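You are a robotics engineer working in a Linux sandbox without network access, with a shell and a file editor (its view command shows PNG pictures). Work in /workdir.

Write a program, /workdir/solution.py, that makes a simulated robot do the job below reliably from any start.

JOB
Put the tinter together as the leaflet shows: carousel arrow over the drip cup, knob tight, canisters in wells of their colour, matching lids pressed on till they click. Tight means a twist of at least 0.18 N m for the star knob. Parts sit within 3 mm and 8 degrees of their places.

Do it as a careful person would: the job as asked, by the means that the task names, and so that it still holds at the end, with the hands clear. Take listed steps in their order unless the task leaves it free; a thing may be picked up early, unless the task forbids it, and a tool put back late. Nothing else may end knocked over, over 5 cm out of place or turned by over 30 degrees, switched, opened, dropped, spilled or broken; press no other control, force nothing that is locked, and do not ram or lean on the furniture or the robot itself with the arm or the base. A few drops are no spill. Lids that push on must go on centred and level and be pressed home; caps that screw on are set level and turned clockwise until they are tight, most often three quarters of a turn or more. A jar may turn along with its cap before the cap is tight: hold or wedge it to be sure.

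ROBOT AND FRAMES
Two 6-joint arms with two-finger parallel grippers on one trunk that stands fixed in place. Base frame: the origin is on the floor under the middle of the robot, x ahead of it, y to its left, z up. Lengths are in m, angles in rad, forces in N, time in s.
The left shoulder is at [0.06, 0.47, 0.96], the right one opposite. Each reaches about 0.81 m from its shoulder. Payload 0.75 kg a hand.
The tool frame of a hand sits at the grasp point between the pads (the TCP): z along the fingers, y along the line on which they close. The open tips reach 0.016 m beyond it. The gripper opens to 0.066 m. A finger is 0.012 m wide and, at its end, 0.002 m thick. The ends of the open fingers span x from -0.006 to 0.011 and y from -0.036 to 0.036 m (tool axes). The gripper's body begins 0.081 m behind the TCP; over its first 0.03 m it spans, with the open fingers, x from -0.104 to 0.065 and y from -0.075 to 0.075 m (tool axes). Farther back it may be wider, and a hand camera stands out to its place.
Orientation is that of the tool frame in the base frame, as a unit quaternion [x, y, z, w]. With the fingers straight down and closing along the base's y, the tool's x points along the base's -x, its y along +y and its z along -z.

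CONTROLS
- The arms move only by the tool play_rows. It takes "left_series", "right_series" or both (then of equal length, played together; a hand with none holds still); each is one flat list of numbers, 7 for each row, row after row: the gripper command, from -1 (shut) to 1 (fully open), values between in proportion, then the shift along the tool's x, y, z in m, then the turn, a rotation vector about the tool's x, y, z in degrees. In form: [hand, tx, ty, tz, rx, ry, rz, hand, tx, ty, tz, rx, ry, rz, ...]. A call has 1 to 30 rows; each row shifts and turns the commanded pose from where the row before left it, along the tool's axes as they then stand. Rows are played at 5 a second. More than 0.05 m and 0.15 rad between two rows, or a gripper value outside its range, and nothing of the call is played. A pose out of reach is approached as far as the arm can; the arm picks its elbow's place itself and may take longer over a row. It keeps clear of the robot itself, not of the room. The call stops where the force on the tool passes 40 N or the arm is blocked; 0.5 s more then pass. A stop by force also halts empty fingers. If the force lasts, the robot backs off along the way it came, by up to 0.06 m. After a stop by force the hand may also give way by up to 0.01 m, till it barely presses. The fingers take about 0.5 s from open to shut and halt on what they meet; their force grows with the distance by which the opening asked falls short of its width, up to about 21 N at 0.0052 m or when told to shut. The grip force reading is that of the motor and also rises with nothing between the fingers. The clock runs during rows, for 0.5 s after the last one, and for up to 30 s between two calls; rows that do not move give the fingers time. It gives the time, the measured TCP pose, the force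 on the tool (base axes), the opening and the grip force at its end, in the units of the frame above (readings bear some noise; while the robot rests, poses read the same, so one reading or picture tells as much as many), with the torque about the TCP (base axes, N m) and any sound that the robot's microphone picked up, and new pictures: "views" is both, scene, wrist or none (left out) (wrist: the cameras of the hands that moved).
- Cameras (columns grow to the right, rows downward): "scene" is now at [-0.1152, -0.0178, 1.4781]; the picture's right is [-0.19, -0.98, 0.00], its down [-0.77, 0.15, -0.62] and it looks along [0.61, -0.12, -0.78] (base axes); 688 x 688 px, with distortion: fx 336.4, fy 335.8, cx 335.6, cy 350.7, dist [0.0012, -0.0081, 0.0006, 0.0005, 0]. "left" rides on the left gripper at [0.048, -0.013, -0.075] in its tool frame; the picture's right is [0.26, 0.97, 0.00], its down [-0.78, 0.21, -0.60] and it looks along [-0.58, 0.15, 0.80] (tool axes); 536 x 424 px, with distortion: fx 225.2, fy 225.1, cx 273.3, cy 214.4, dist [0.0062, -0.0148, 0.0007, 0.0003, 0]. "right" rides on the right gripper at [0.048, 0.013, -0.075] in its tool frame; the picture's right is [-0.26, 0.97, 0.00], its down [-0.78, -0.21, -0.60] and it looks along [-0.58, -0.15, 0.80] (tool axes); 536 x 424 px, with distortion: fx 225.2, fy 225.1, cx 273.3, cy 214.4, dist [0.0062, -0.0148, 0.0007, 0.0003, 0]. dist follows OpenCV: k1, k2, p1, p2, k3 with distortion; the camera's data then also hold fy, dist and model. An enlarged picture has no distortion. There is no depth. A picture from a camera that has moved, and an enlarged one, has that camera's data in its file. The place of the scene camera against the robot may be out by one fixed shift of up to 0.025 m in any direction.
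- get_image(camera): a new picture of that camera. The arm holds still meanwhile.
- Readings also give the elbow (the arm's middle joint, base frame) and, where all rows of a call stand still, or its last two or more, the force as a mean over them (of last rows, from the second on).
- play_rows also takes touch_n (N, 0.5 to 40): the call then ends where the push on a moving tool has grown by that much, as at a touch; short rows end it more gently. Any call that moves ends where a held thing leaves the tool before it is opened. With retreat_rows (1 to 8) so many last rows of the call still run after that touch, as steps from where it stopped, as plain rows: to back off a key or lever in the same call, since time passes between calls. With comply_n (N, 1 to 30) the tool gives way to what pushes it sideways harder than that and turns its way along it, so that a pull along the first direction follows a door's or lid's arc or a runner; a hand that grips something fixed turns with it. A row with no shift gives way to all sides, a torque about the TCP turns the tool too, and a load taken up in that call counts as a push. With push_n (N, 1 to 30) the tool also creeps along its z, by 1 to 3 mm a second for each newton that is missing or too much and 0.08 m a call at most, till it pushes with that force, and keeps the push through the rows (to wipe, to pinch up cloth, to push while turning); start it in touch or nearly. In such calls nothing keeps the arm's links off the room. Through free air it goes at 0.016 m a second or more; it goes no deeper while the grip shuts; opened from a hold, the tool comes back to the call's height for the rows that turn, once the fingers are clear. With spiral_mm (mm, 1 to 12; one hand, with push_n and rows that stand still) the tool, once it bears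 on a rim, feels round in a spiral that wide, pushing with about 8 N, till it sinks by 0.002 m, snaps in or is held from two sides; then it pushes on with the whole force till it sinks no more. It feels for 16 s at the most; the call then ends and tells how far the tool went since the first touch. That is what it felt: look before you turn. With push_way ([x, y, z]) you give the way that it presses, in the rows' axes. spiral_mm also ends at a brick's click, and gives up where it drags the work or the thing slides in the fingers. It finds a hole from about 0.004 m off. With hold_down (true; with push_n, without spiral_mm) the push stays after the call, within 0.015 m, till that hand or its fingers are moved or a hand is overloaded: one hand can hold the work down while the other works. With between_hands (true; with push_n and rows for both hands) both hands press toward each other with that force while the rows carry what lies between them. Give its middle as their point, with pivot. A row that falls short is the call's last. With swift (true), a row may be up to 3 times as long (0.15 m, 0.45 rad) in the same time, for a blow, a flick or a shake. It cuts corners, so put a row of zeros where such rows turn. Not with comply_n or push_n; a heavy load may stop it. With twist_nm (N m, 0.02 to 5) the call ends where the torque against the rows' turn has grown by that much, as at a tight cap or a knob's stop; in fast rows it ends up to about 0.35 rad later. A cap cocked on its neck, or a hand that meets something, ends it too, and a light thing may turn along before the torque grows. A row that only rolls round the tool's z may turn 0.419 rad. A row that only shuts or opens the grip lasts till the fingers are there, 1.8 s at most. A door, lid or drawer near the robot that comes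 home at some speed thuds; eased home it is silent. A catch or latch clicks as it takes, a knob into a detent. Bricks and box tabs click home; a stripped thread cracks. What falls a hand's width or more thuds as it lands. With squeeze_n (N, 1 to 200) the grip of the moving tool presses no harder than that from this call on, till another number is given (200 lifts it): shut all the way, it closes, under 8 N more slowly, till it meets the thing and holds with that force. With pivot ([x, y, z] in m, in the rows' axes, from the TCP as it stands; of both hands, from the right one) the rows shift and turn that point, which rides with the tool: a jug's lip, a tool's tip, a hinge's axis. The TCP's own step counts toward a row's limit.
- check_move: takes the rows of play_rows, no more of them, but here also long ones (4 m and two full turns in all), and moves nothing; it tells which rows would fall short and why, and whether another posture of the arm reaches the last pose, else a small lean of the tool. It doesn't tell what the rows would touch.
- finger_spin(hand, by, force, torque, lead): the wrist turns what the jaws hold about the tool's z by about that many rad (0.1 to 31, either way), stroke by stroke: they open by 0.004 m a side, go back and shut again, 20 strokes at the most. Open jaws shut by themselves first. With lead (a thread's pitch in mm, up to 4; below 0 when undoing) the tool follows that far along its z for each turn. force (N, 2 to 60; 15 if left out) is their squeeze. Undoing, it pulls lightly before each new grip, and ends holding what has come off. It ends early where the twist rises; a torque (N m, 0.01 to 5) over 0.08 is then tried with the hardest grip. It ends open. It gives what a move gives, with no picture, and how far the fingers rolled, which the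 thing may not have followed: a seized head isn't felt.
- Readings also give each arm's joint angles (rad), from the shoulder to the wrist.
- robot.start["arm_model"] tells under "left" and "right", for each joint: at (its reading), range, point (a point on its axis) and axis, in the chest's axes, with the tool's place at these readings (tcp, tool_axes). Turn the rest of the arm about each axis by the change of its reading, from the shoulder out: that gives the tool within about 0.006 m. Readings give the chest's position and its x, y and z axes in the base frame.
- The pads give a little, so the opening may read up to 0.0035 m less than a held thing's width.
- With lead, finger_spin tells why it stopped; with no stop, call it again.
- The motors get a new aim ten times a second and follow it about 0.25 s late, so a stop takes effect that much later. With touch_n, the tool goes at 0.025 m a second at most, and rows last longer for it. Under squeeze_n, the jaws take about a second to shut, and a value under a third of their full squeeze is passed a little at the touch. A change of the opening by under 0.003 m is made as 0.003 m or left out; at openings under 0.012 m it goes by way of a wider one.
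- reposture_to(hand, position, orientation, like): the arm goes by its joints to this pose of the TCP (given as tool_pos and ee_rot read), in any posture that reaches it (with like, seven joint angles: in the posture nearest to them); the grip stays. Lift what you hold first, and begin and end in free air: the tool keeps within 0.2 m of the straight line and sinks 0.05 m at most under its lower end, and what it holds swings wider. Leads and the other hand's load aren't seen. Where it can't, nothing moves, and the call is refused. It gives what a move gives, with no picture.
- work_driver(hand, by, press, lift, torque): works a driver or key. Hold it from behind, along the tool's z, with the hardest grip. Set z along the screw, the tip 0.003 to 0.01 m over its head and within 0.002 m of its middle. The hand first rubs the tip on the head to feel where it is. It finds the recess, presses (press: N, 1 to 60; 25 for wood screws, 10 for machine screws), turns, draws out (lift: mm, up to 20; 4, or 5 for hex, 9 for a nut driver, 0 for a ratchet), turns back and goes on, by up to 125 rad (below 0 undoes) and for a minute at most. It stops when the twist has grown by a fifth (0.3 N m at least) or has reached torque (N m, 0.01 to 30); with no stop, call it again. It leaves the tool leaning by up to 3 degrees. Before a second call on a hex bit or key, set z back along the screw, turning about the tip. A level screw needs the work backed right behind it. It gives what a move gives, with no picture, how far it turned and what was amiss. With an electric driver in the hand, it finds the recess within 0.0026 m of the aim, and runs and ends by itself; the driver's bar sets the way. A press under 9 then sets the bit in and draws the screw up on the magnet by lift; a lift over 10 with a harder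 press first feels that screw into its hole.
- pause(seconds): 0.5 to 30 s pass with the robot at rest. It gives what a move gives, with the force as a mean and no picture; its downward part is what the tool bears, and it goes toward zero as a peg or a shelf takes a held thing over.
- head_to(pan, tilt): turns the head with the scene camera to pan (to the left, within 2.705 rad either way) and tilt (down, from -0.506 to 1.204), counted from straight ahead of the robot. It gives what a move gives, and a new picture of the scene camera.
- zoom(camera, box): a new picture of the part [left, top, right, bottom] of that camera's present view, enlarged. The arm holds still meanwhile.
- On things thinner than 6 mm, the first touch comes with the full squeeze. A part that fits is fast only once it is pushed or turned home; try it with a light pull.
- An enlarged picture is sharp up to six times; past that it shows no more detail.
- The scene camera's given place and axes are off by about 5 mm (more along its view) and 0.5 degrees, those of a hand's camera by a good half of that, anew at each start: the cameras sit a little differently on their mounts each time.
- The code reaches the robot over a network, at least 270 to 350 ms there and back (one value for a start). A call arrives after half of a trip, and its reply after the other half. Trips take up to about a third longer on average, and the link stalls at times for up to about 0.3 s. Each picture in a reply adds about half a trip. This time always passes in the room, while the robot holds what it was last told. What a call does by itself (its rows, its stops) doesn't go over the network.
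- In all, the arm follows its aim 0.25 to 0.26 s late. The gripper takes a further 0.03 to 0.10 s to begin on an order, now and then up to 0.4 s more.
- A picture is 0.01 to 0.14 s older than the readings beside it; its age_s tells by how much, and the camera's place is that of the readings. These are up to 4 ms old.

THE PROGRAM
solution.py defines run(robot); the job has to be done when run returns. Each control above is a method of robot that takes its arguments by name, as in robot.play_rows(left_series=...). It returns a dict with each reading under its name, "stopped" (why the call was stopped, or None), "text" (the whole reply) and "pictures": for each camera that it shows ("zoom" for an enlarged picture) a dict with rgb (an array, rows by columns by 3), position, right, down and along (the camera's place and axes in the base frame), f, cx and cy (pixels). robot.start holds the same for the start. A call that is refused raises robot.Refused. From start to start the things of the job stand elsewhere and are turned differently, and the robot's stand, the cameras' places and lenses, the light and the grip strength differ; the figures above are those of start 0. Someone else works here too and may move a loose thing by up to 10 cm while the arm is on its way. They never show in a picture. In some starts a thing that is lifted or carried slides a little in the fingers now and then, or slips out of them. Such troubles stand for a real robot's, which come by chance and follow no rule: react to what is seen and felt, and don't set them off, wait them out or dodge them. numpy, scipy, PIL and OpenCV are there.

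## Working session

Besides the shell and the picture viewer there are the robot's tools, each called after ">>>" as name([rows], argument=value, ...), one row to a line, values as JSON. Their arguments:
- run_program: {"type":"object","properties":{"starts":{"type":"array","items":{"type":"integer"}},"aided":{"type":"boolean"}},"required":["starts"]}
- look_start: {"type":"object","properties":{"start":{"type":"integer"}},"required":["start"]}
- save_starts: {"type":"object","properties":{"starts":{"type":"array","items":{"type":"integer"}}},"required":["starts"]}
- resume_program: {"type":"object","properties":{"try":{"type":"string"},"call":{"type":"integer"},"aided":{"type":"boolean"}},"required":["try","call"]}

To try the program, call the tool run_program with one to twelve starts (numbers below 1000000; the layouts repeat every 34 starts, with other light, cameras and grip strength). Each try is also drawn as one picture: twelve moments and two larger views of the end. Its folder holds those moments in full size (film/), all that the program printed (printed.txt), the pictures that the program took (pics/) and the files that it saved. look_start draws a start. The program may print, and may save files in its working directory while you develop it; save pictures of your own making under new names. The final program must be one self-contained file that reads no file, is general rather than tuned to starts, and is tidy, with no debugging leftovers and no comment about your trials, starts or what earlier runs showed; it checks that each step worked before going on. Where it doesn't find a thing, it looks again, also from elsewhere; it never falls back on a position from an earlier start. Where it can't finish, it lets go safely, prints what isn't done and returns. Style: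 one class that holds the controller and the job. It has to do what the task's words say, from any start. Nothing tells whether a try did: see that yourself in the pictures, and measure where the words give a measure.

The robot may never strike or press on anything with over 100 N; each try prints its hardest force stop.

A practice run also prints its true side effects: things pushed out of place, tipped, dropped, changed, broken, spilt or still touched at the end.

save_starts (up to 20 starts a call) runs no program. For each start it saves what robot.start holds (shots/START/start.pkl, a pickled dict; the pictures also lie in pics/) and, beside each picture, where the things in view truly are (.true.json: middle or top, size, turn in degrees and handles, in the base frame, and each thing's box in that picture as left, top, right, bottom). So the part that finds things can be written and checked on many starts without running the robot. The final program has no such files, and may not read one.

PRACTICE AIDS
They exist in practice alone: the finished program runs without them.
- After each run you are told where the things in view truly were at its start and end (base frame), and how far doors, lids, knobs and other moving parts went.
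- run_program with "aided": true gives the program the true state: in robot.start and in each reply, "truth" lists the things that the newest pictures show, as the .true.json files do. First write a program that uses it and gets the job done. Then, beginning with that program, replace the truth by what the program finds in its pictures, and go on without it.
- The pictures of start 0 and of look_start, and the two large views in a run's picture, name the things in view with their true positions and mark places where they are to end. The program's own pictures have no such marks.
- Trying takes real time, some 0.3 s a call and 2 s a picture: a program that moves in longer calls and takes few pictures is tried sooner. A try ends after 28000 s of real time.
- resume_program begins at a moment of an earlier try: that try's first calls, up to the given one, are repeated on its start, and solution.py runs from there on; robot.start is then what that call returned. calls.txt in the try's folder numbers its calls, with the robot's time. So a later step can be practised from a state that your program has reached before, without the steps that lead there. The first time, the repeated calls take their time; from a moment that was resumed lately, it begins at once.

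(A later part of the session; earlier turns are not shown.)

View /workdir/pics/a.png

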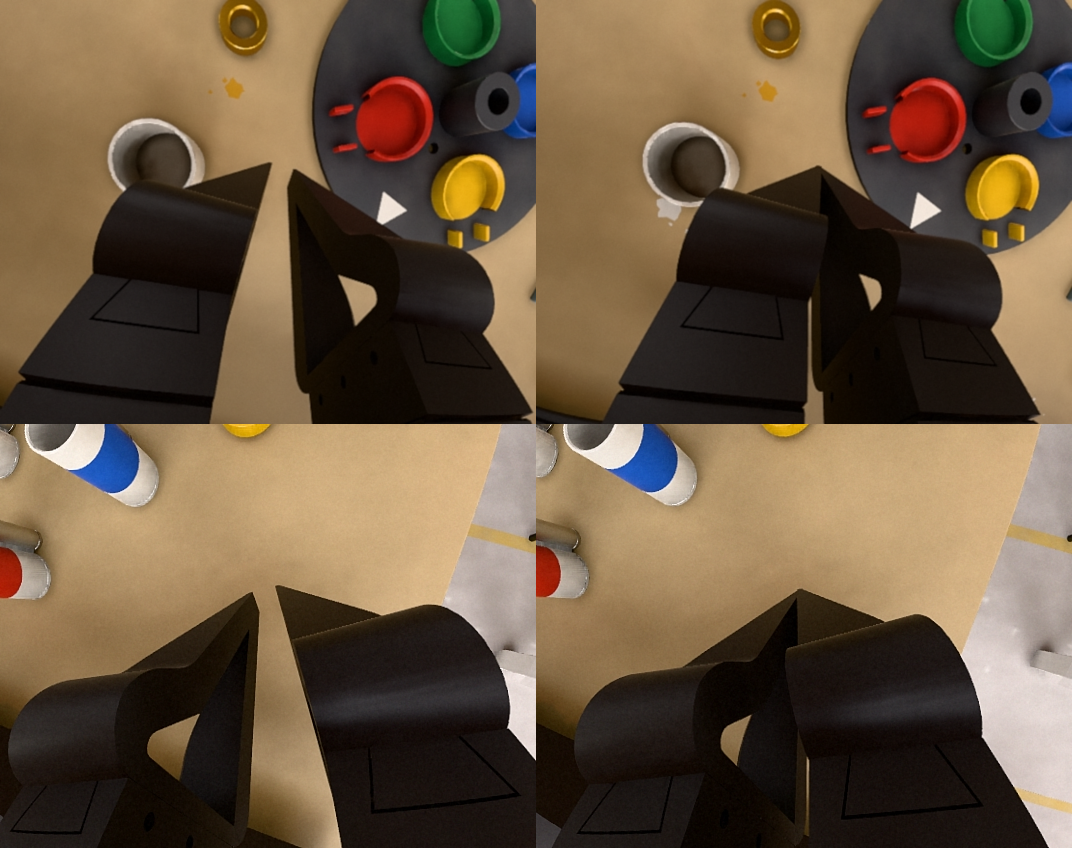

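```bash
cd /workdir && ls && wc -l src/* tools/* && cat tools/lib.py
```

```text
pics
runs
shots
solution.py
src
start0
tools
   81 src/a_head.py
  105 src/b_shapes.py
  292 src/c_vision.py
   59 src/d_arm.py
   27 tools/common.py
   17 tools/dist.py
   35 tools/lib.py
   12 tools/mont.py
  628 total
import glob, json, pickle, os, time
from PIL import Image
for _f in sorted(glob.glob('/workdir/src/[a-y]_*.py')):
    exec(compile(open(_f).read(), _f, 'exec'), globals())
np.set_printoptions(precision=4,suppress=True,linewidth=200)
def load(path):
    p=json.load(open(path+'.json'))
    p={k:(np.array(v) if isinstance(v,list) else v) for k,v in p.items()}
    p['rgb']=np.array(Image.open(path+'.png').convert('RGB'))
    return p
def overlay(view,camera,bodies,sc=2,reach=2):
    im=cv2.resize(np.clip(view.rgb,0,255).astype(np.uint8),None,fx=sc,fy=sc,interpolation=cv2.INTER_CUBIC)
    cs,_=cv2.findContours(cv2.resize(view.blind,None,fx=sc,fy=sc,interpolation=cv2.INTER_NEAREST),cv2.RETR_LIST,cv2.CHAIN_APPROX_SIMPLE)
    cv2.drawContours(im,cs,-1,(90,90,160),1)
    e=visible_edges(view,camera,bodies,range(len(bodies)))
    if len(e.owner):
        g,l=match_edges(view,e,reach)
        for p,gg,ll in zip(e.pixels,g,l):
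            c=(0,255,0) if (abs(gg)<1 and ll>0.25) else ((255,0,255) if ll<=0.25 else (0,255,255))
            cv2.circle(im,tuple((((p+0.5)*sc-0.5)*16).astype(int)),14,c,-1,cv2.LINE_AA,4)
    return im
def save(ims,path,cols=2):
    h=max(i.shape[0] for i in ims); w=max(i.shape[1] for i in ims)
    W=np.zeros((h*((len(ims)+cols-1)//cols),w*cols,3),np.uint8)
    for k,i in enumerate(ims): W[k//cols*h:k//cols*h+i.shape[0],k%cols*w:k%cols*w+i.shape[1]]=i
    Image.fromarray(W).save(path)
def truth_bodies(things):
    out=[]
    for t in things:
        n=t['name']; c=np.array(t['centre']); yaw=t['yaw']*DEG; z=t['foot_top_z'][0]
        name={'drip cup':'cup','tinter carousel':'carousel','brass spacer':'spacer','tint stirrer':'stirrer','pump plunger':'plunger','star knob':'knob'}.get(n) or n.replace(' tint','').replace(' canister lid',' lid')
        if name.endswith('canister'): c=c-0.0115*np.array([np.cos(yaw),np.sin(yaw),0])
        if name=='carousel': yaw+=np.pi/2
        out.append(body(name,upright([c[0],c[1],z],yaw)))
    return out
```

```bash
cd /workdir && cat src/a_head.py src/b_shapes.py src/c_vision.py src/d_arm.py
```

```text
"""Assembles the carousel tinter.

The scene camera maps the table by fitting edge models of the parts to its pictures. Each part is
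taken with a leaning hand whose camera looks straight down past the fingers; that camera measures
the held part against its seat, so the arm's own errors drop out.
"""
from types import SimpleNamespace as Record

import cv2
import numpy as np
from scipy.spatial.transform import Rotation

MM = 1e-3
DEG = np.pi / 180
TABLE_Z = 0.74
UP = np.array([0.0, 0.0, 1.0])


# ---------------------------------------------------------------- poses

def pose(position=(0, 0, 0), turn=None):
    """4 x 4 pose from a position and a rotation matrix."""
    out = np.eye(4)
    out[:3, 3] = position
    if turn is not None:
        out[:3, :3] = turn
    return out


def rotation(vector):
    return cv2.Rodrigues(np.asarray(vector, float))[0]


def rotation_vector(matrix):
    return Rotation.from_matrix(matrix[:3, :3]).as_rotvec()


def upright(position, yaw=0.0):
    return pose(position, rotation(UP * yaw))


def inverse(frame):
    return pose(-frame[:3, :3].T @ frame[:3, 3], frame[:3, :3].T)


def carry(frame, points):
    return np.asarray(points) @ frame[:3, :3].T + frame[:3, 3]


def nudged(frame, step, pivot=None):
    """The pose turned by step[3:] about the pivot (its own origin by default), shifted by step[:3]."""
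    pivot = frame[:3, 3] if pivot is None else pivot
    turn = rotation(step[3:])
    return pose(pivot + turn @ (frame[:3, 3] - pivot) + step[:3], turn @ frame[:3, :3])


def shifted(frame, shift):
    return pose(frame[:3, 3] + shift, frame[:3, :3])


def step_between(start, goal):
    """The step for which nudged(start, step) is the goal."""
    return np.r_[goal[:3, 3] - start[:3, 3], rotation_vector(goal[:3, :3] @ start[:3, :3].T)]


def yaw_of(frame):
    return np.arctan2(frame[1, 0] - frame[0, 1], frame[0, 0] + frame[1, 1])


def tilt_of(frame):
    return np.arccos(np.clip(frame[2, 2], -1, 1))


def wrapped(angle, period=2 * np.pi):
    return (angle + period / 2) % period - period / 2


def spread(x, y, z, roll, pitch, yaw):
    """Standard deviations of a pose, given in mm and degrees."""
    return np.array([x * MM, y * MM, z * MM, roll * DEG, pitch * DEG, yaw * DEG])


# ---------------------------------------------------------------- shapes of the parts (mm)

PAINT = {
    'table': (176, 145, 95), 'base': (108, 124, 132), 'disc': (52, 52, 58), 'black': (26, 24, 24),
    'white': (222, 214, 205), 'orange': (235, 108, 22), 'brass': (160, 115, 25), 'steel': (150, 145, 140),
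    'rod': (125, 112, 88), 'wood': (190, 148, 80), 'screw': (85, 78, 80), 'bore': (14, 13, 14),
    'red': (185, 35, 24), 'green': (30, 118, 56), 'blue': (25, 78, 175), 'yellow': (225, 178, 18)}
WELL_ANGLES = {'green': 45 * DEG, 'red': 135 * DEG, 'blue': -45 * DEG, 'yellow': -135 * DEG}
WELL_RADIUS, BARREL_OFFSET, RING_OFFSET, RACK_PITCH = 58.0, 36.0, -84.0, 50.0


def lathe(*profile, at=(0, 0), gap=(0, 0)):
    """A turned solid. Each (radius, height, paint, shade) also colours the face up to the next one;
    gap is the direction and half width of a sector that is left out."""
    return 'lathe', profile, at, gap


def prism(corners, bottom, top, paint, shade=0.7):
    """A convex upright prism, corners anticlockwise; shade is that of its sides."""
    return 'prism', np.array(corners, float), (bottom, top), (paint, shade)


def oblong(x0, x1, y0, y1, angle=0.0):
    return np.array([(x0, y0), (x1, y0), (x1, y1), (x0, y1)]) @ rotation(UP * angle)[:2, :2].T


def shape(*solids):
    """Tables of faces and edges, in metres, for ray casting and edge matching."""
    faces, colours, circles, prisms, lines = [], [], [], [], []
    for kind, outline, where, more in solids:
        if kind == 'lathe':
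            sector = [np.cos(more[0]), np.sin(more[0]), np.cos(more[1]) if more[1] else 2.0]
            circles += [[*np.array([*where, r, z]) * MM, *sector] for r, z, *_ in outline if r]
            for (r0, z0, paint, shade), (r1, z1, *_) in zip(outline, outline[1:]):
                faces.append([*np.array([*where, r0, z0, r1, z1]) * MM, *sector])
                colours.append(np.array(PAINT[paint]) * shade)
            continue
        low, high = (np.c_[outline, np.full(len(outline), z)] * MM for z in where)
        normals = np.cross(np.roll(low, -1, 0) - low, UP)
        normals = np.vstack([normals / np.linalg.norm(normals, axis=1)[:, None], UP, -UP])
        offsets = np.sum(normals * np.vstack([low, high[0], low[0]]), 1)
        prisms.append((normals, offsets, np.outer([more[1]] * len(low) + [1, more[1]], PAINT[more[0]])))
        lines += list(zip(high, np.roll(high, -1, 0)))
        if where[1] - where[0] > 1:
            lines += list(zip(low, np.roll(low, -1, 0))) + list(zip(low, high))
    circles, lines = np.array(circles).reshape(-1, 7), np.array(lines).reshape(-1, 2, 3)
    rims = np.vstack([circles[:, [0, 1, 3]] + np.outer(circles[:, 2], way) for way in ((1, 1, 0), (-1, -1, 0))])
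    extent = np.vstack([rims, lines.reshape(-1, 3)])
    low, high = extent.min(0), extent.max(0)
    return Record(faces=np.array(faces).reshape(-1, 9), colours=np.array(colours).reshape(-1, 3), circles=circles,
                  prisms=prisms, lines=lines, middle=(low + high) / 2, reach=np.linalg.norm(high - low) / 2)


def carousel_solids():
    yield lathe((0, 0, 'disc', .6), (114, 0, 'disc', .55), (114, 5, 'disc', 1), (18, 5, 'disc', .55),
                (18, 34, 'disc', 1.1), (8.6, 34, 'bore', 1), (8.6, 0))
    yield prism([(-81, 13.5), (-108, 0), (-81, -13.5)], 5, 5.2, 'white')
    for paint, angle in WELL_ANGLES.items():
        at = WELL_RADIUS * np.array([np.cos(angle), np.sin(angle)])
        yield lathe((27.6, 5, paint, .7), (27.6, 17, paint, 1), (24, 17, paint, .7), (24, 5), at=at, gap=(angle, 42 * DEG))
        yield lathe((24, 5.3, paint, .85), (0, 5.3), at=at)
        for y0, y1 in ((11, 14), (-14, -11)):
            yield prism(oblong(89, 103, y0, y1, angle), 5, 15, paint, 0.85)


def base_solids():
    yield prism(oblong(-118, 73, -64, 64), 0, 8, 'base', 0.8)
    yield lathe((33, 8, 'base', 1.1), (22, 22, 'base', .85), (22, 69, 'base', .6), (45, 69, 'base', .9),
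                (45, 75, 'base', 1), (8, 75, 'steel', .55), (8, 110, 'steel', 1.2), (5.5, 113, 'steel', .4),
                (4, 113, 'steel', 1.1), (4, 133, 'steel', .6), (0, 133))
    yield lathe((27, 8, 'base', .75), (27, 13, 'base', 1.12), (24, 13, 'base', .75), (24, 8), at=(RING_OFFSET, 0))
    for at in oblong(-108, 63, -53, 53):
        yield lathe((4, 8.3, 'screw', 1), (0, 8.3), at=at)


def canister_solids(paint):
    yield lathe((0, 0, 'white', .7), (23, 0, 'white', .75), (23, 22, paint, .95), (23, 55, 'white', .92),
                (23, 75, 'white', 1), (20.3, 75, 'white', .6), (20.3, 3, 'white', .3), (0, 3))
    yield lathe((0, 0, 'steel', .6), (10, 0, 'steel', .6), (10, 60, 'steel', 1), (6.5, 60, 'bore', 1), (6.5, 3, 'bore', 1),
                (0, 3), at=(BARREL_OFFSET, 0))


HEXAGON = [(16 * np.cos(k * 60 * DEG), 16 * np.sin(k * 60 * DEG)) for k in range(6)]
SHAPES = {
    'base': shape(*base_solids()),
    'carousel': shape(*carousel_solids()),
    'cup': shape(lathe((0, 0, 'white', .7), (23, 0, 'white', .85), (23, 32, 'white', 1), (20.5, 32, 'white', .65),
                       (20.5, 3, 'white', .5), (0, 3))),
    'spacer': shape(lathe((9, 0, 'brass', .5), (15, 0, 'brass', .6), (15, 9, 'brass', 1), (9, 9, 'brass', .6), (9, 0))),
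    'knob': shape(lathe((0, 0, 'black', 1), (12, 0, 'black', 1), (12, 16)), prism(HEXAGON, 16, 28, 'black', 1)),
    'stirrer': shape(lathe((0, 0, 'black', 1), (19.5, 0, 'black', 1), (19.5, 4, 'black', 1), (5, 4, 'black', 1),
                           (5, 105, 'black', 1), (3, 108, 'black', 1), (0, 108))),
    'plunger': shape(lathe((0, 0, 'rod', 1), (6, 0, 'rod', 1), (6, 88, 'orange', .7), (9.5, 88, 'orange', .9),
                           (9.5, 104, 'orange', 1), (7.5, 106, 'orange', 1), (0, 106))),
    'rack': shape(prism(oblong(-18, 18, -100, 100), 0, 29, 'wood', 0.8))}
for _paint in WELL_ANGLES:
    SHAPES[_paint + ' canister'] = shape(*canister_solids(_paint))
    SHAPES[_paint + ' lid'] = shape(lathe((6.3, 0, _paint, .5), (20, 0, _paint, .5), (20, 7, _paint, .5), (24, 7, _paint, .7),
                                          (24, 17, _paint, 1), (6.3, 17, _paint, .4), (6.3, 0)))


def body(name, frame):
    return Record(name=name, kind=name.split()[-1], shape=SHAPES[name], pose=frame)


# ---------------------------------------------------------------- edge matching

def view_of(picture):
    """An undistorted picture with its pinhole data and the camera's pose as the robot gives it."""
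    focal = np.array([picture['f'], picture.get('fy', picture['f'])])
    centre = np.array([picture['cx'], picture['cy']])
    rgb = np.ascontiguousarray(picture['rgb'])
    blind = np.zeros(rgb.shape[:2], np.uint8)
    if picture.get('dist') is not None:
        lens = np.array([[focal[0], 0, centre[0]], [0, focal[1], centre[1]], [0, 0, 1]])
        dist = np.array(picture['dist'], float)
        rgb = cv2.undistort(rgb, lens, dist)
        blind = (cv2.undistort(blind + 255, lens, dist) < 250).astype(np.uint8)
    blind[[0, -1]] = blind[:, [0, -1]] = 1
    axes = np.column_stack([picture['right'], picture['down'], picture['along']])
    return Record(rgb=cv2.GaussianBlur(rgb.astype(np.float32), (0, 0), 0.6), focal=focal, centre=centre, slopes={},
                  blind=cv2.dilate(blind, np.ones((7, 7), np.uint8)),
                  given=pose(picture['position'], Rotation.from_matrix(axes).as_matrix()))


def project(view, camera, points):
    local = carry(inverse(camera), points)
    return local[..., :2] / np.maximum(local[..., 2:], 1e-4) * view.focal + view.centre


def rays(view, camera, pixels):
    """Unit directions through the pixels."""
    flat = (np.asarray(pixels, float) - view.centre) / view.focal
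    ways = np.concatenate([flat, np.ones_like(flat[..., :1])], -1) @ camera[:3, :3].T
    return ways / np.linalg.norm(ways, axis=-1, keepdims=True)


def tone(rgb):
    """Colour on a scale where differences don't depend on exposure or colour cast."""
    return np.log(np.asarray(rgb, np.float32) + 25)


def cast_on_shape(form, origin, ways):
    """Distance and colour of the first face that each ray meets."""
    depth, colour = np.full(len(ways), np.inf), np.zeros((len(ways), 3))
    rows = np.arange(len(ways))
    if len(form.faces):
        cx, cy, r0, z0, r1, z1, gap_x, gap_y, gap_cos = form.faces.T
        ox, oy, oz = origin[0] - cx, origin[1] - cy, origin[2] - z0
        dx, dy, dz = ways.T[:, :, None]
        flat = z0 == z1
        slope = (r1 - r0) / np.where(flat, 1, z1 - z0)
        radius = r0 + slope * oz
        a, b = dx * dx + dy * dy - (slope * dz) ** 2, ox * dx + oy * dy - radius * slope * dz
        root = np.sqrt(b * b - a * (ox * ox + oy * oy - radius * radius))
        best = np.full(a.shape, np.inf)
        for t in ((-b - root) / a, (-b + root) / a):
            t = np.where(flat, -oz / dz, t)
            x, y = ox + t * dx, oy + t * dy
            r = np.hypot(x, y)
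            share = np.where(flat, (r - r0) / (r1 - r0), (oz + t * dz) / (z1 - z0))
            met = (t > 0) & (share >= 0) & (share <= 1) & (x * gap_x + y * gap_y <= gap_cos * r)
            best = np.where(met & (t < best), t, best)
        first = best.argmin(1)
        depth, colour = best[rows, first], form.colours[first]
    for normals, offsets, colours in form.prisms:
        rate = ways @ normals.T
        t = (offsets - normals @ origin) / rate
        enter = np.where(rate < 0, t, -np.inf)
        first = enter.argmax(1)
        enter = enter[rows, first]
        met = (enter > 0) & (enter < np.where(rate > 0, t, np.inf).min(1)) & (enter < depth)
        depth[met], colour[met] = enter[met], colours[first[met]]
    return depth, colour


def cast(bodies, origin, ways):
    """Distance, colour and index of the body (-1 for the table) that each ray meets first."""
    with np.errstate(all='ignore'):
        depth = np.where(ways[:, 2] < 0, (TABLE_Z - origin[2]) / ways[:, 2], 10.0) + 1e-4
        colour, owner = np.tile(np.array(PAINT['table'], float), (len(ways), 1)), np.full(len(ways), -1)
        for index, thing in enumerate(bodies):
            middle = carry(thing.pose, thing.shape.middle) - origin
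            near = np.flatnonzero(middle @ middle - (ways @ middle) ** 2 < thing.shape.reach ** 2)
            if len(near):
                t, paint = cast_on_shape(thing.shape, carry(inverse(thing.pose), origin), ways[near] @ thing.pose[:3, :3])
                first = t < depth[near]
                depth[near[first]], colour[near[first]], owner[near[first]] = t[first], paint[first], index
    return depth, colour, owner


def outline(form, eye, spacing):
    """Points and tangents along the edges and silhouettes of a shape, seen from eye in its own frame."""
    points, tangents = [], []
    for cx, cy, r, z, gap_x, gap_y, gap_cos in form.circles:
        angles = np.linspace(0, 2 * np.pi, int(np.clip(2 * np.pi * r / spacing, 12, 160)), endpoint=False)
        angles = angles[np.cos(angles) * gap_x + np.sin(angles) * gap_y < gap_cos - 0.03]
        c, s = np.cos(angles), np.sin(angles)
        points.append(np.c_[cx + r * c, cy + r * s, z + 0 * c])
        tangents.append(np.c_[-s, c, 0 * c])
    lines = list(form.lines)
    for cx, cy, r0, z0, r1, z1, gap_x, gap_y, gap_cos in form.faces[form.faces[:, 3] != form.faces[:, 5]]:
        cosine = (r0 + (r1 - r0) / (z1 - z0) * (eye[2] - z0)) / max(np.hypot(eye[0] - cx, eye[1] - cy), 1e-9)
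        if abs(cosine) < 1:
            for angle in np.arctan2(eye[1] - cy, eye[0] - cx) + np.array([1, -1]) * np.arccos(cosine):
                c, s = np.cos(angle), np.sin(angle)
                if c * gap_x + s * gap_y < gap_cos:
                    lines.append(np.array([[cx + r0 * c, cy + r0 * s, z0], [cx + r1 * c, cy + r1 * s, z1]]))
    for start, end in lines:
        length = np.linalg.norm(end - start)
        count = min(int(length * np.linalg.norm(np.cross(end - start, eye - start))
                        / (length * np.linalg.norm(eye - start)) / spacing), 40)
        points.append(start + np.outer((np.arange(count) + 1) / (count + 1), end - start))
        tangents.append(np.tile((end - start) / length, (count, 1)))
    return np.vstack(points), np.vstack(tangents)


def visible_edges(view, camera, bodies, wanted, pitch=5.0):
    """Edge samples of the wanted bodies that the view should show, with the change of tone across each."""
    eye, (height, width) = camera[:3, 3], view.blind.shape
    found = []
    for index in wanted:
        thing = bodies[index]
        middle = carry(inverse(camera) @ thing.pose, thing.shape.middle)
        bound = (np.maximum(view.centre, [width, height] - view.centre) / view.focal) * middle[2]
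        if middle[2] < -thing.shape.reach or np.any(np.abs(middle[:2]) > bound + 2 * thing.shape.reach):
            continue
        local, tangents = outline(thing.shape, carry(inverse(thing.pose), eye), pitch * np.linalg.norm(middle) / view.focal[0])
        points = carry(thing.pose, local)
        pixels = project(view, camera, points)
        along = project(view, camera, points + 1e-4 * tangents @ thing.pose[:3, :3].T) - pixels
        keep = np.all((pixels > 0) & (pixels < [width - 1, height - 1]), 1) & ((points - eye) @ camera[:3, 2] > 0.02)
        keep[keep] = view.blind[pixels[keep, 1].astype(int), pixels[keep, 0].astype(int)] == 0
        normals = along[keep, ::-1] * [-1, 1] / np.linalg.norm(along[keep], axis=1)[:, None]
        found.append((np.full(keep.sum(), index), local[keep], points[keep], pixels[keep], normals))
    if not found:
        found = [(np.zeros(0, int), np.zeros((0, 3)), np.zeros((0, 3)), np.zeros((0, 2)), np.zeros((0, 2)))]
    owner, local, points, pixels, normals = (np.concatenate(column) for column in zip(*found))
    sides = pixels + np.array([-1.6, -0.15, 0.15, 1.6])[:, None, None] * normals
    depth, colour, _ = cast(bodies, eye, rays(view, camera, sides.reshape(-1, 2)))
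    depth, tones = depth.reshape(4, -1), tone(colour).reshape(4, -1, 3)
    distance = np.linalg.norm(points - eye, axis=1)
    change = tones[3] - tones[0]
    clean = np.linalg.norm(change - (tones[2] - tones[1]), axis=1) < 0.5 * np.linalg.norm(change, axis=1)
    keep = (depth[1:3].max(0) > distance - 0.7 * MM) & (np.abs(depth[1:3] - distance).min(0) < 4 * MM)
    keep &= (depth.min(0) > distance - 12 * MM) & clean & (np.linalg.norm(change, axis=1) > 0.25)
    return Record(owner=owner[keep], local=local[keep], points=points[keep], pixels=pixels[keep], normals=normals[keep],
                  change=change[keep])


def some(edges, chosen):
    return Record(**{name: column[chosen] for name, column in vars(edges).items()})


def likeness(seen, expected):
    """0 to 1: how well a change of tone agrees with the expected one, in hue and in strength."""
    size = np.linalg.norm(expected, axis=-1)
    along = np.sum(seen * expected, -1) / size
    agreement = np.clip(along / (np.linalg.norm(seen, axis=-1) + 0.02), 0, 1)
    return agreement ** 6 * np.clip(along / size / 0.5, 0, 1)


def edge_scores(view, pixels, normals, change, blur):
    """Mean likeness of the edges for each row of trial pixels (trials x edges x 2), on a blurred picture."""
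    if blur not in view.slopes:
        soft = cv2.GaussianBlur(tone(view.rgb), (0, 0), blur)
        view.slopes[blur] = [cv2.Sobel(soft, cv2.CV_32F, k, 1 - k, scale=0.2 * np.hypot(blur, 1)) for k in (1, 0)]
    scores = []
    normals = np.broadcast_to(normals, pixels.shape).astype(np.float32)
    for part in np.array_split(np.arange(len(pixels)), len(pixels) // 4000 + 1):
        where = pixels[part].astype(np.float32)
        dx, dy = (cv2.remap(slope, where, None, cv2.INTER_NEAREST) for slope in view.slopes[blur])
        scores.append(likeness(dx * normals[part, :, :1] + dy * normals[part, :, 1:], change).mean(1))
    return np.concatenate(scores)


def image_motion(view, camera, points, pivot):
    """Pixel motion (points x 2 x 6) of the points when they are shifted and turned about the pivot."""
    local = carry(inverse(camera), points)
    by_shift = np.zeros((len(points), 2, 3))
    by_shift[:, 0, 0] = by_shift[:, 1, 1] = 1
    by_shift[:, :, 2] = -local[:, :2] / local[:, 2:]
    by_shift = (by_shift * view.focal[:, None] / local[:, 2, None, None]) @ camera[:3, :3].T
    return np.concatenate([by_shift, np.cross((points - pivot)[:, None], by_shift)], 2)


def rough_step(view, camera, edges, pivot, sigma):
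    """The step of these edges about the pivot that suits the picture best: a narrowing random search."""
    dice = np.random.default_rng(0)
    edges = some(edges, dice.permutation(len(edges.owner))[:220])
    if len(edges.owner) < 8:
        return np.zeros(6)
    motion = image_motion(view, camera, edges.points, pivot) * sigma
    reach = np.median(np.linalg.norm(motion, axis=(1, 2)))
    trials = np.vstack([np.zeros(6), 1.3 * dice.standard_normal((1200, 6))])
    for narrowing in (0.4, 0.2, 0.1, 0):
        blur = float(np.clip(2 ** np.round(np.log2(reach * (narrowing + 0.05) * 0.5)), 1, 4))
        pixels = edges.pixels + np.einsum('nij,tj->tni', motion, trials, optimize=True)
        scores = edge_scores(view, pixels, edges.normals, edges.change, blur)
        best = trials[np.argsort(-scores * np.exp(-0.01 * np.sum(trials ** 2, 1)))[:10]]
        trials = np.vstack([best, np.repeat(best, 50, 0) + narrowing * dice.standard_normal((500, 6))])
    return best[0] * sigma


def match_edges(view, edges, reach):
    """For each sample, the offset along its normal to the likeliest edge in the picture, and its likeness."""
    offsets = np.arange(-reach - 3, reach + 3.1, 0.5)
    across = edges.normals[:, None, ::-1] * [-1, 1]
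    where = edges.pixels[:, None] + offsets[:, None] * edges.normals[:, None]
    profile = sum(cv2.remap(view.rgb, (where + k * across).astype(np.float32), None, cv2.INTER_LINEAR,
                            borderMode=cv2.BORDER_REPLICATE) for k in (-1.2, 0, 1.2)) / 3
    tones = tone(profile)
    like = likeness(tones[:, 10:-2] - tones[:, 2:-10], edges.change[:, None])
    rise = np.sum((profile[:, 2:] - profile[:, :-2]) * edges.change[:, None], 2)
    before, here, after = rise[:, 4:-6], rise[:, 5:-5], rise[:, 6:-4]
    peak = (here >= before) & (here > after) & (here > 0)
    offsets = offsets[6:-6]
    strength = np.sqrt(np.abs(here) / (np.abs(here).max(1, keepdims=True) + 1e-6))
    best = np.argmax(peak * like * strength / (1 + (offsets / reach) ** 2), 1)
    at = np.arange(len(best)), best
    bend = np.minimum(before[at] + after[at] - 2 * here[at], -1e-6)
    return offsets[best] + np.clip(0.25 * (before[at] - after[at]) / bend, -0.5, 0.5), like[at] * peak[at]


def fit(views, camera, camera_sigma, bodies, sigmas, pivot=None, reaches=(5, 3, 2)):
    """Refines the camera's pose and those of the bodies in sigmas (index -> spread) on the views' edges.

    Bodies are changed in place and get .seen (edge samples), .support (share that matched) and .doubt
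    (standard deviations). Returns the camera's pose and its standard deviations."""
    pivot = camera[:3, 3].copy() if pivot is None else pivot
    wanted = list(sigmas)
    scale = np.concatenate([camera_sigma] + [sigmas[i] for i in wanted])
    starts, camera_start = [bodies[i].pose for i in wanted], camera
    state = np.zeros(len(scale))
    for reach in reaches:
        rows, gaps, likes, owners = [], [], [], []
        for view in views:
            edges = visible_edges(view, camera, bodies, wanted)
            if not len(edges.owner):
                continue
            gap, like = match_edges(view, edges, reach)
            row = np.zeros((len(gap), len(scale)))
            row[:, :6] = -np.einsum('ni,nij->nj', edges.normals, image_motion(view, camera, edges.points, pivot))
            for k, index in enumerate(wanted, 1):
                own = edges.owner == index
                motion = image_motion(view, camera, edges.points[own], bodies[index].pose[:3, 3])
                row[own, 6 * k:6 * k + 6] = np.einsum('ni,nij->nj', edges.normals[own], motion)
            for column, part in zip((rows, gaps, likes, owners), (row * scale, gap, like, edges.owner)):
                column.append(part)
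        rows = np.vstack(rows + [np.zeros((0, len(scale)))])
        gaps, likes, owners = (np.concatenate(column + [np.zeros(0)]) for column in (gaps, likes, owners))
        step = np.zeros(len(scale))
        for width in np.geomspace(reach, max(0.2 * reach, 0.5), 6):
            weights = likes * (likes > 0.15) / (1 + ((gaps - rows @ step) / width) ** 2) ** 2
            system = (rows.T * weights) @ rows + np.eye(len(scale))
            step = np.linalg.solve(system, rows.T @ (weights * gaps) - state)
        state += step
        moves = (state * scale).reshape(-1, 6)
        camera = nudged(camera_start, moves[0], pivot)
        for index, start, move in zip(wanted, starts, moves[1:]):
            bodies[index].pose = nudged(start, move)
    good = (np.abs(gaps - rows @ step) < 1.0) & (likes > 0.25)
    doubts = (np.sqrt(np.diag(np.linalg.inv(system))) * scale).reshape(-1, 6)
    for index, doubt in zip(wanted, doubts[1:]):
        own = owners == index
        bodies[index].seen, bodies[index].support, bodies[index].doubt = own.sum(), good[own].sum() / max(own.sum(), 1), doubt
    return camera, doubts[0]


def search_table(view, camera, name, yaws=None, count=1):
    """Likeliest upright poses of a shape on the table. Without yaws it counts as round."""
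    eye, (height, width) = camera[:3, 3], view.blind.shape
    grid = np.stack(np.meshgrid(np.arange(0, width, 3.0), np.arange(0, height, 3.0)), -1)
    ways = rays(view, camera, grid.reshape(-1, 2))
    spots = eye + ways * ((TABLE_Z - eye[2]) / np.minimum(ways[:, 2], -0.1))[:, None]
    bearings = np.arctan2(*(spots - eye)[:, 1::-1].T)
    centre = len(spots) // 2 + (grid.shape[1] // 2 if grid.shape[0] % 2 == 0 else 0)
    best, best_yaw = np.zeros(len(spots)), np.zeros(len(spots))
    for yaw in [None] if yaws is None else yaws:
        turn = bearings if yaw is None else np.full(len(spots), yaw)
        model = body(name, upright(spots[centre], turn[centre]))
        edges = visible_edges(view, camera, [model], [0], 3.0)
        edges = some(edges, np.random.default_rng(0).permutation(len(edges.owner))[:70])
        c, s = np.cos(turn)[:, None], np.sin(turn)[:, None]
        x, y, z = edges.local.T
        points = spots[:, None] + np.stack([c * x - s * y, s * x + c * y, z + 0 * c], -1)
        scores = edge_scores(view, project(view, camera, points), edges.normals, edges.change, 2.0)
        best_yaw[scores > best] = turn[scores > best]
        best = np.maximum(best, scores)
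    found = []
    for _ in range(count):
        k = best.argmax()
        found.append((best[k], upright(spots[k], best_yaw[k])))
        best[np.linalg.norm(spots - spots[k], axis=1) < 0.02] = 0
    return found


# ---------------------------------------------------------------- arm geometry

def about_y(angle):
    c, s = np.cos(angle), np.sin(angle)
    return np.array([[c, 0, s], [0, 1, 0], [-s, 0, c]])


def about_z(angle):
    c, s = np.cos(angle), np.sin(angle)
    return np.array([[c, -s, 0], [s, c, 0], [0, 0, 1]])


def leaning(heading, lean):
    """Tool axes for fingers that lean out toward the heading and close level, the camera on top."""
    return about_z(heading + np.pi) @ about_y(np.pi + lean)


def linkage(model, chest):
    """Lengths and limits of an arm from the robot's own model; its dummy third joint is left out."""
    points, at = np.array(model['point']), model['at']
    upper = points[3] - points[1]
    return Record(shoulder=points[1] + chest, sense=np.sign(model['axis'][0][2]), upper=np.linalg.norm(upper),
                  crook=np.arcsin(np.cross(UP, upper) @ model['axis'][1] / np.linalg.norm(upper)) - at[1],
                  fore=np.linalg.norm(points[5] - points[3]), hand=np.linalg.norm(model['tcp'] - points[5]),
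                  limits=np.delete(model['range'], 2, 0))


def forward(arm, q):
    """Tool pose, elbow and wrist for six joint angles."""
    waist = about_z(arm.sense * q[0])
    elbow = arm.shoulder + waist @ about_y(q[1] + arm.crook) @ UP * arm.upper
    fore = waist @ about_y(q[1] + q[2])
    wrist = elbow + fore @ UP * arm.fore
    axes = fore @ about_z(arm.sense * q[3]) @ about_y(q[4]) @ about_z(arm.sense * q[5])
    return pose(wrist + axes @ UP * arm.hand, axes), elbow, wrist


def joints_for(arm, tool, like=None):
    """Joint angles for a tool pose, or None if it is out of reach; limits are not checked.

    The wrist is the one nearest to like, else the one with both rolls positive, where the camera can stay
    on top for every heading."""
    reach = tool[:3, 3] - tool[:3, 2] * arm.hand - arm.shoulder
    span = np.linalg.norm(reach)
    if not 0.12 < span < arm.upper + arm.fore:
        return None
    waist, slope = np.arctan2(reach[1], reach[0]), np.arccos(reach[2] / span)
    upper = slope - np.arccos((span ** 2 + arm.upper ** 2 - arm.fore ** 2) / (2 * span * arm.upper))
    fore = slope + np.arccos((span ** 2 + arm.fore ** 2 - arm.upper ** 2) / (2 * span * arm.fore))
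    rest = (about_z(waist) @ about_y(fore)).T @ tool[:3, :3]
    rolls = arm.sense * np.array([np.arctan2(rest[1, 2], rest[0, 2]), np.arctan2(rest[2, 1], -rest[2, 0])])
    start, pitch = [arm.sense * waist, upper - arm.crook, fore - upper + arm.crook], np.arccos(np.clip(rest[2, 2], -1, 1))
    plain = np.array([*start, rolls[0], pitch, rolls[1]])
    flipped = np.array([*start, wrapped(rolls[0] + np.pi), -pitch, wrapped(rolls[1] + np.pi)])
    if like is None:
        return plain if rolls[0] > 0 else flipped
    return min((like + wrapped(q - like) for q in (plain, flipped)), key=lambda q: np.abs(q - like).sum())
```

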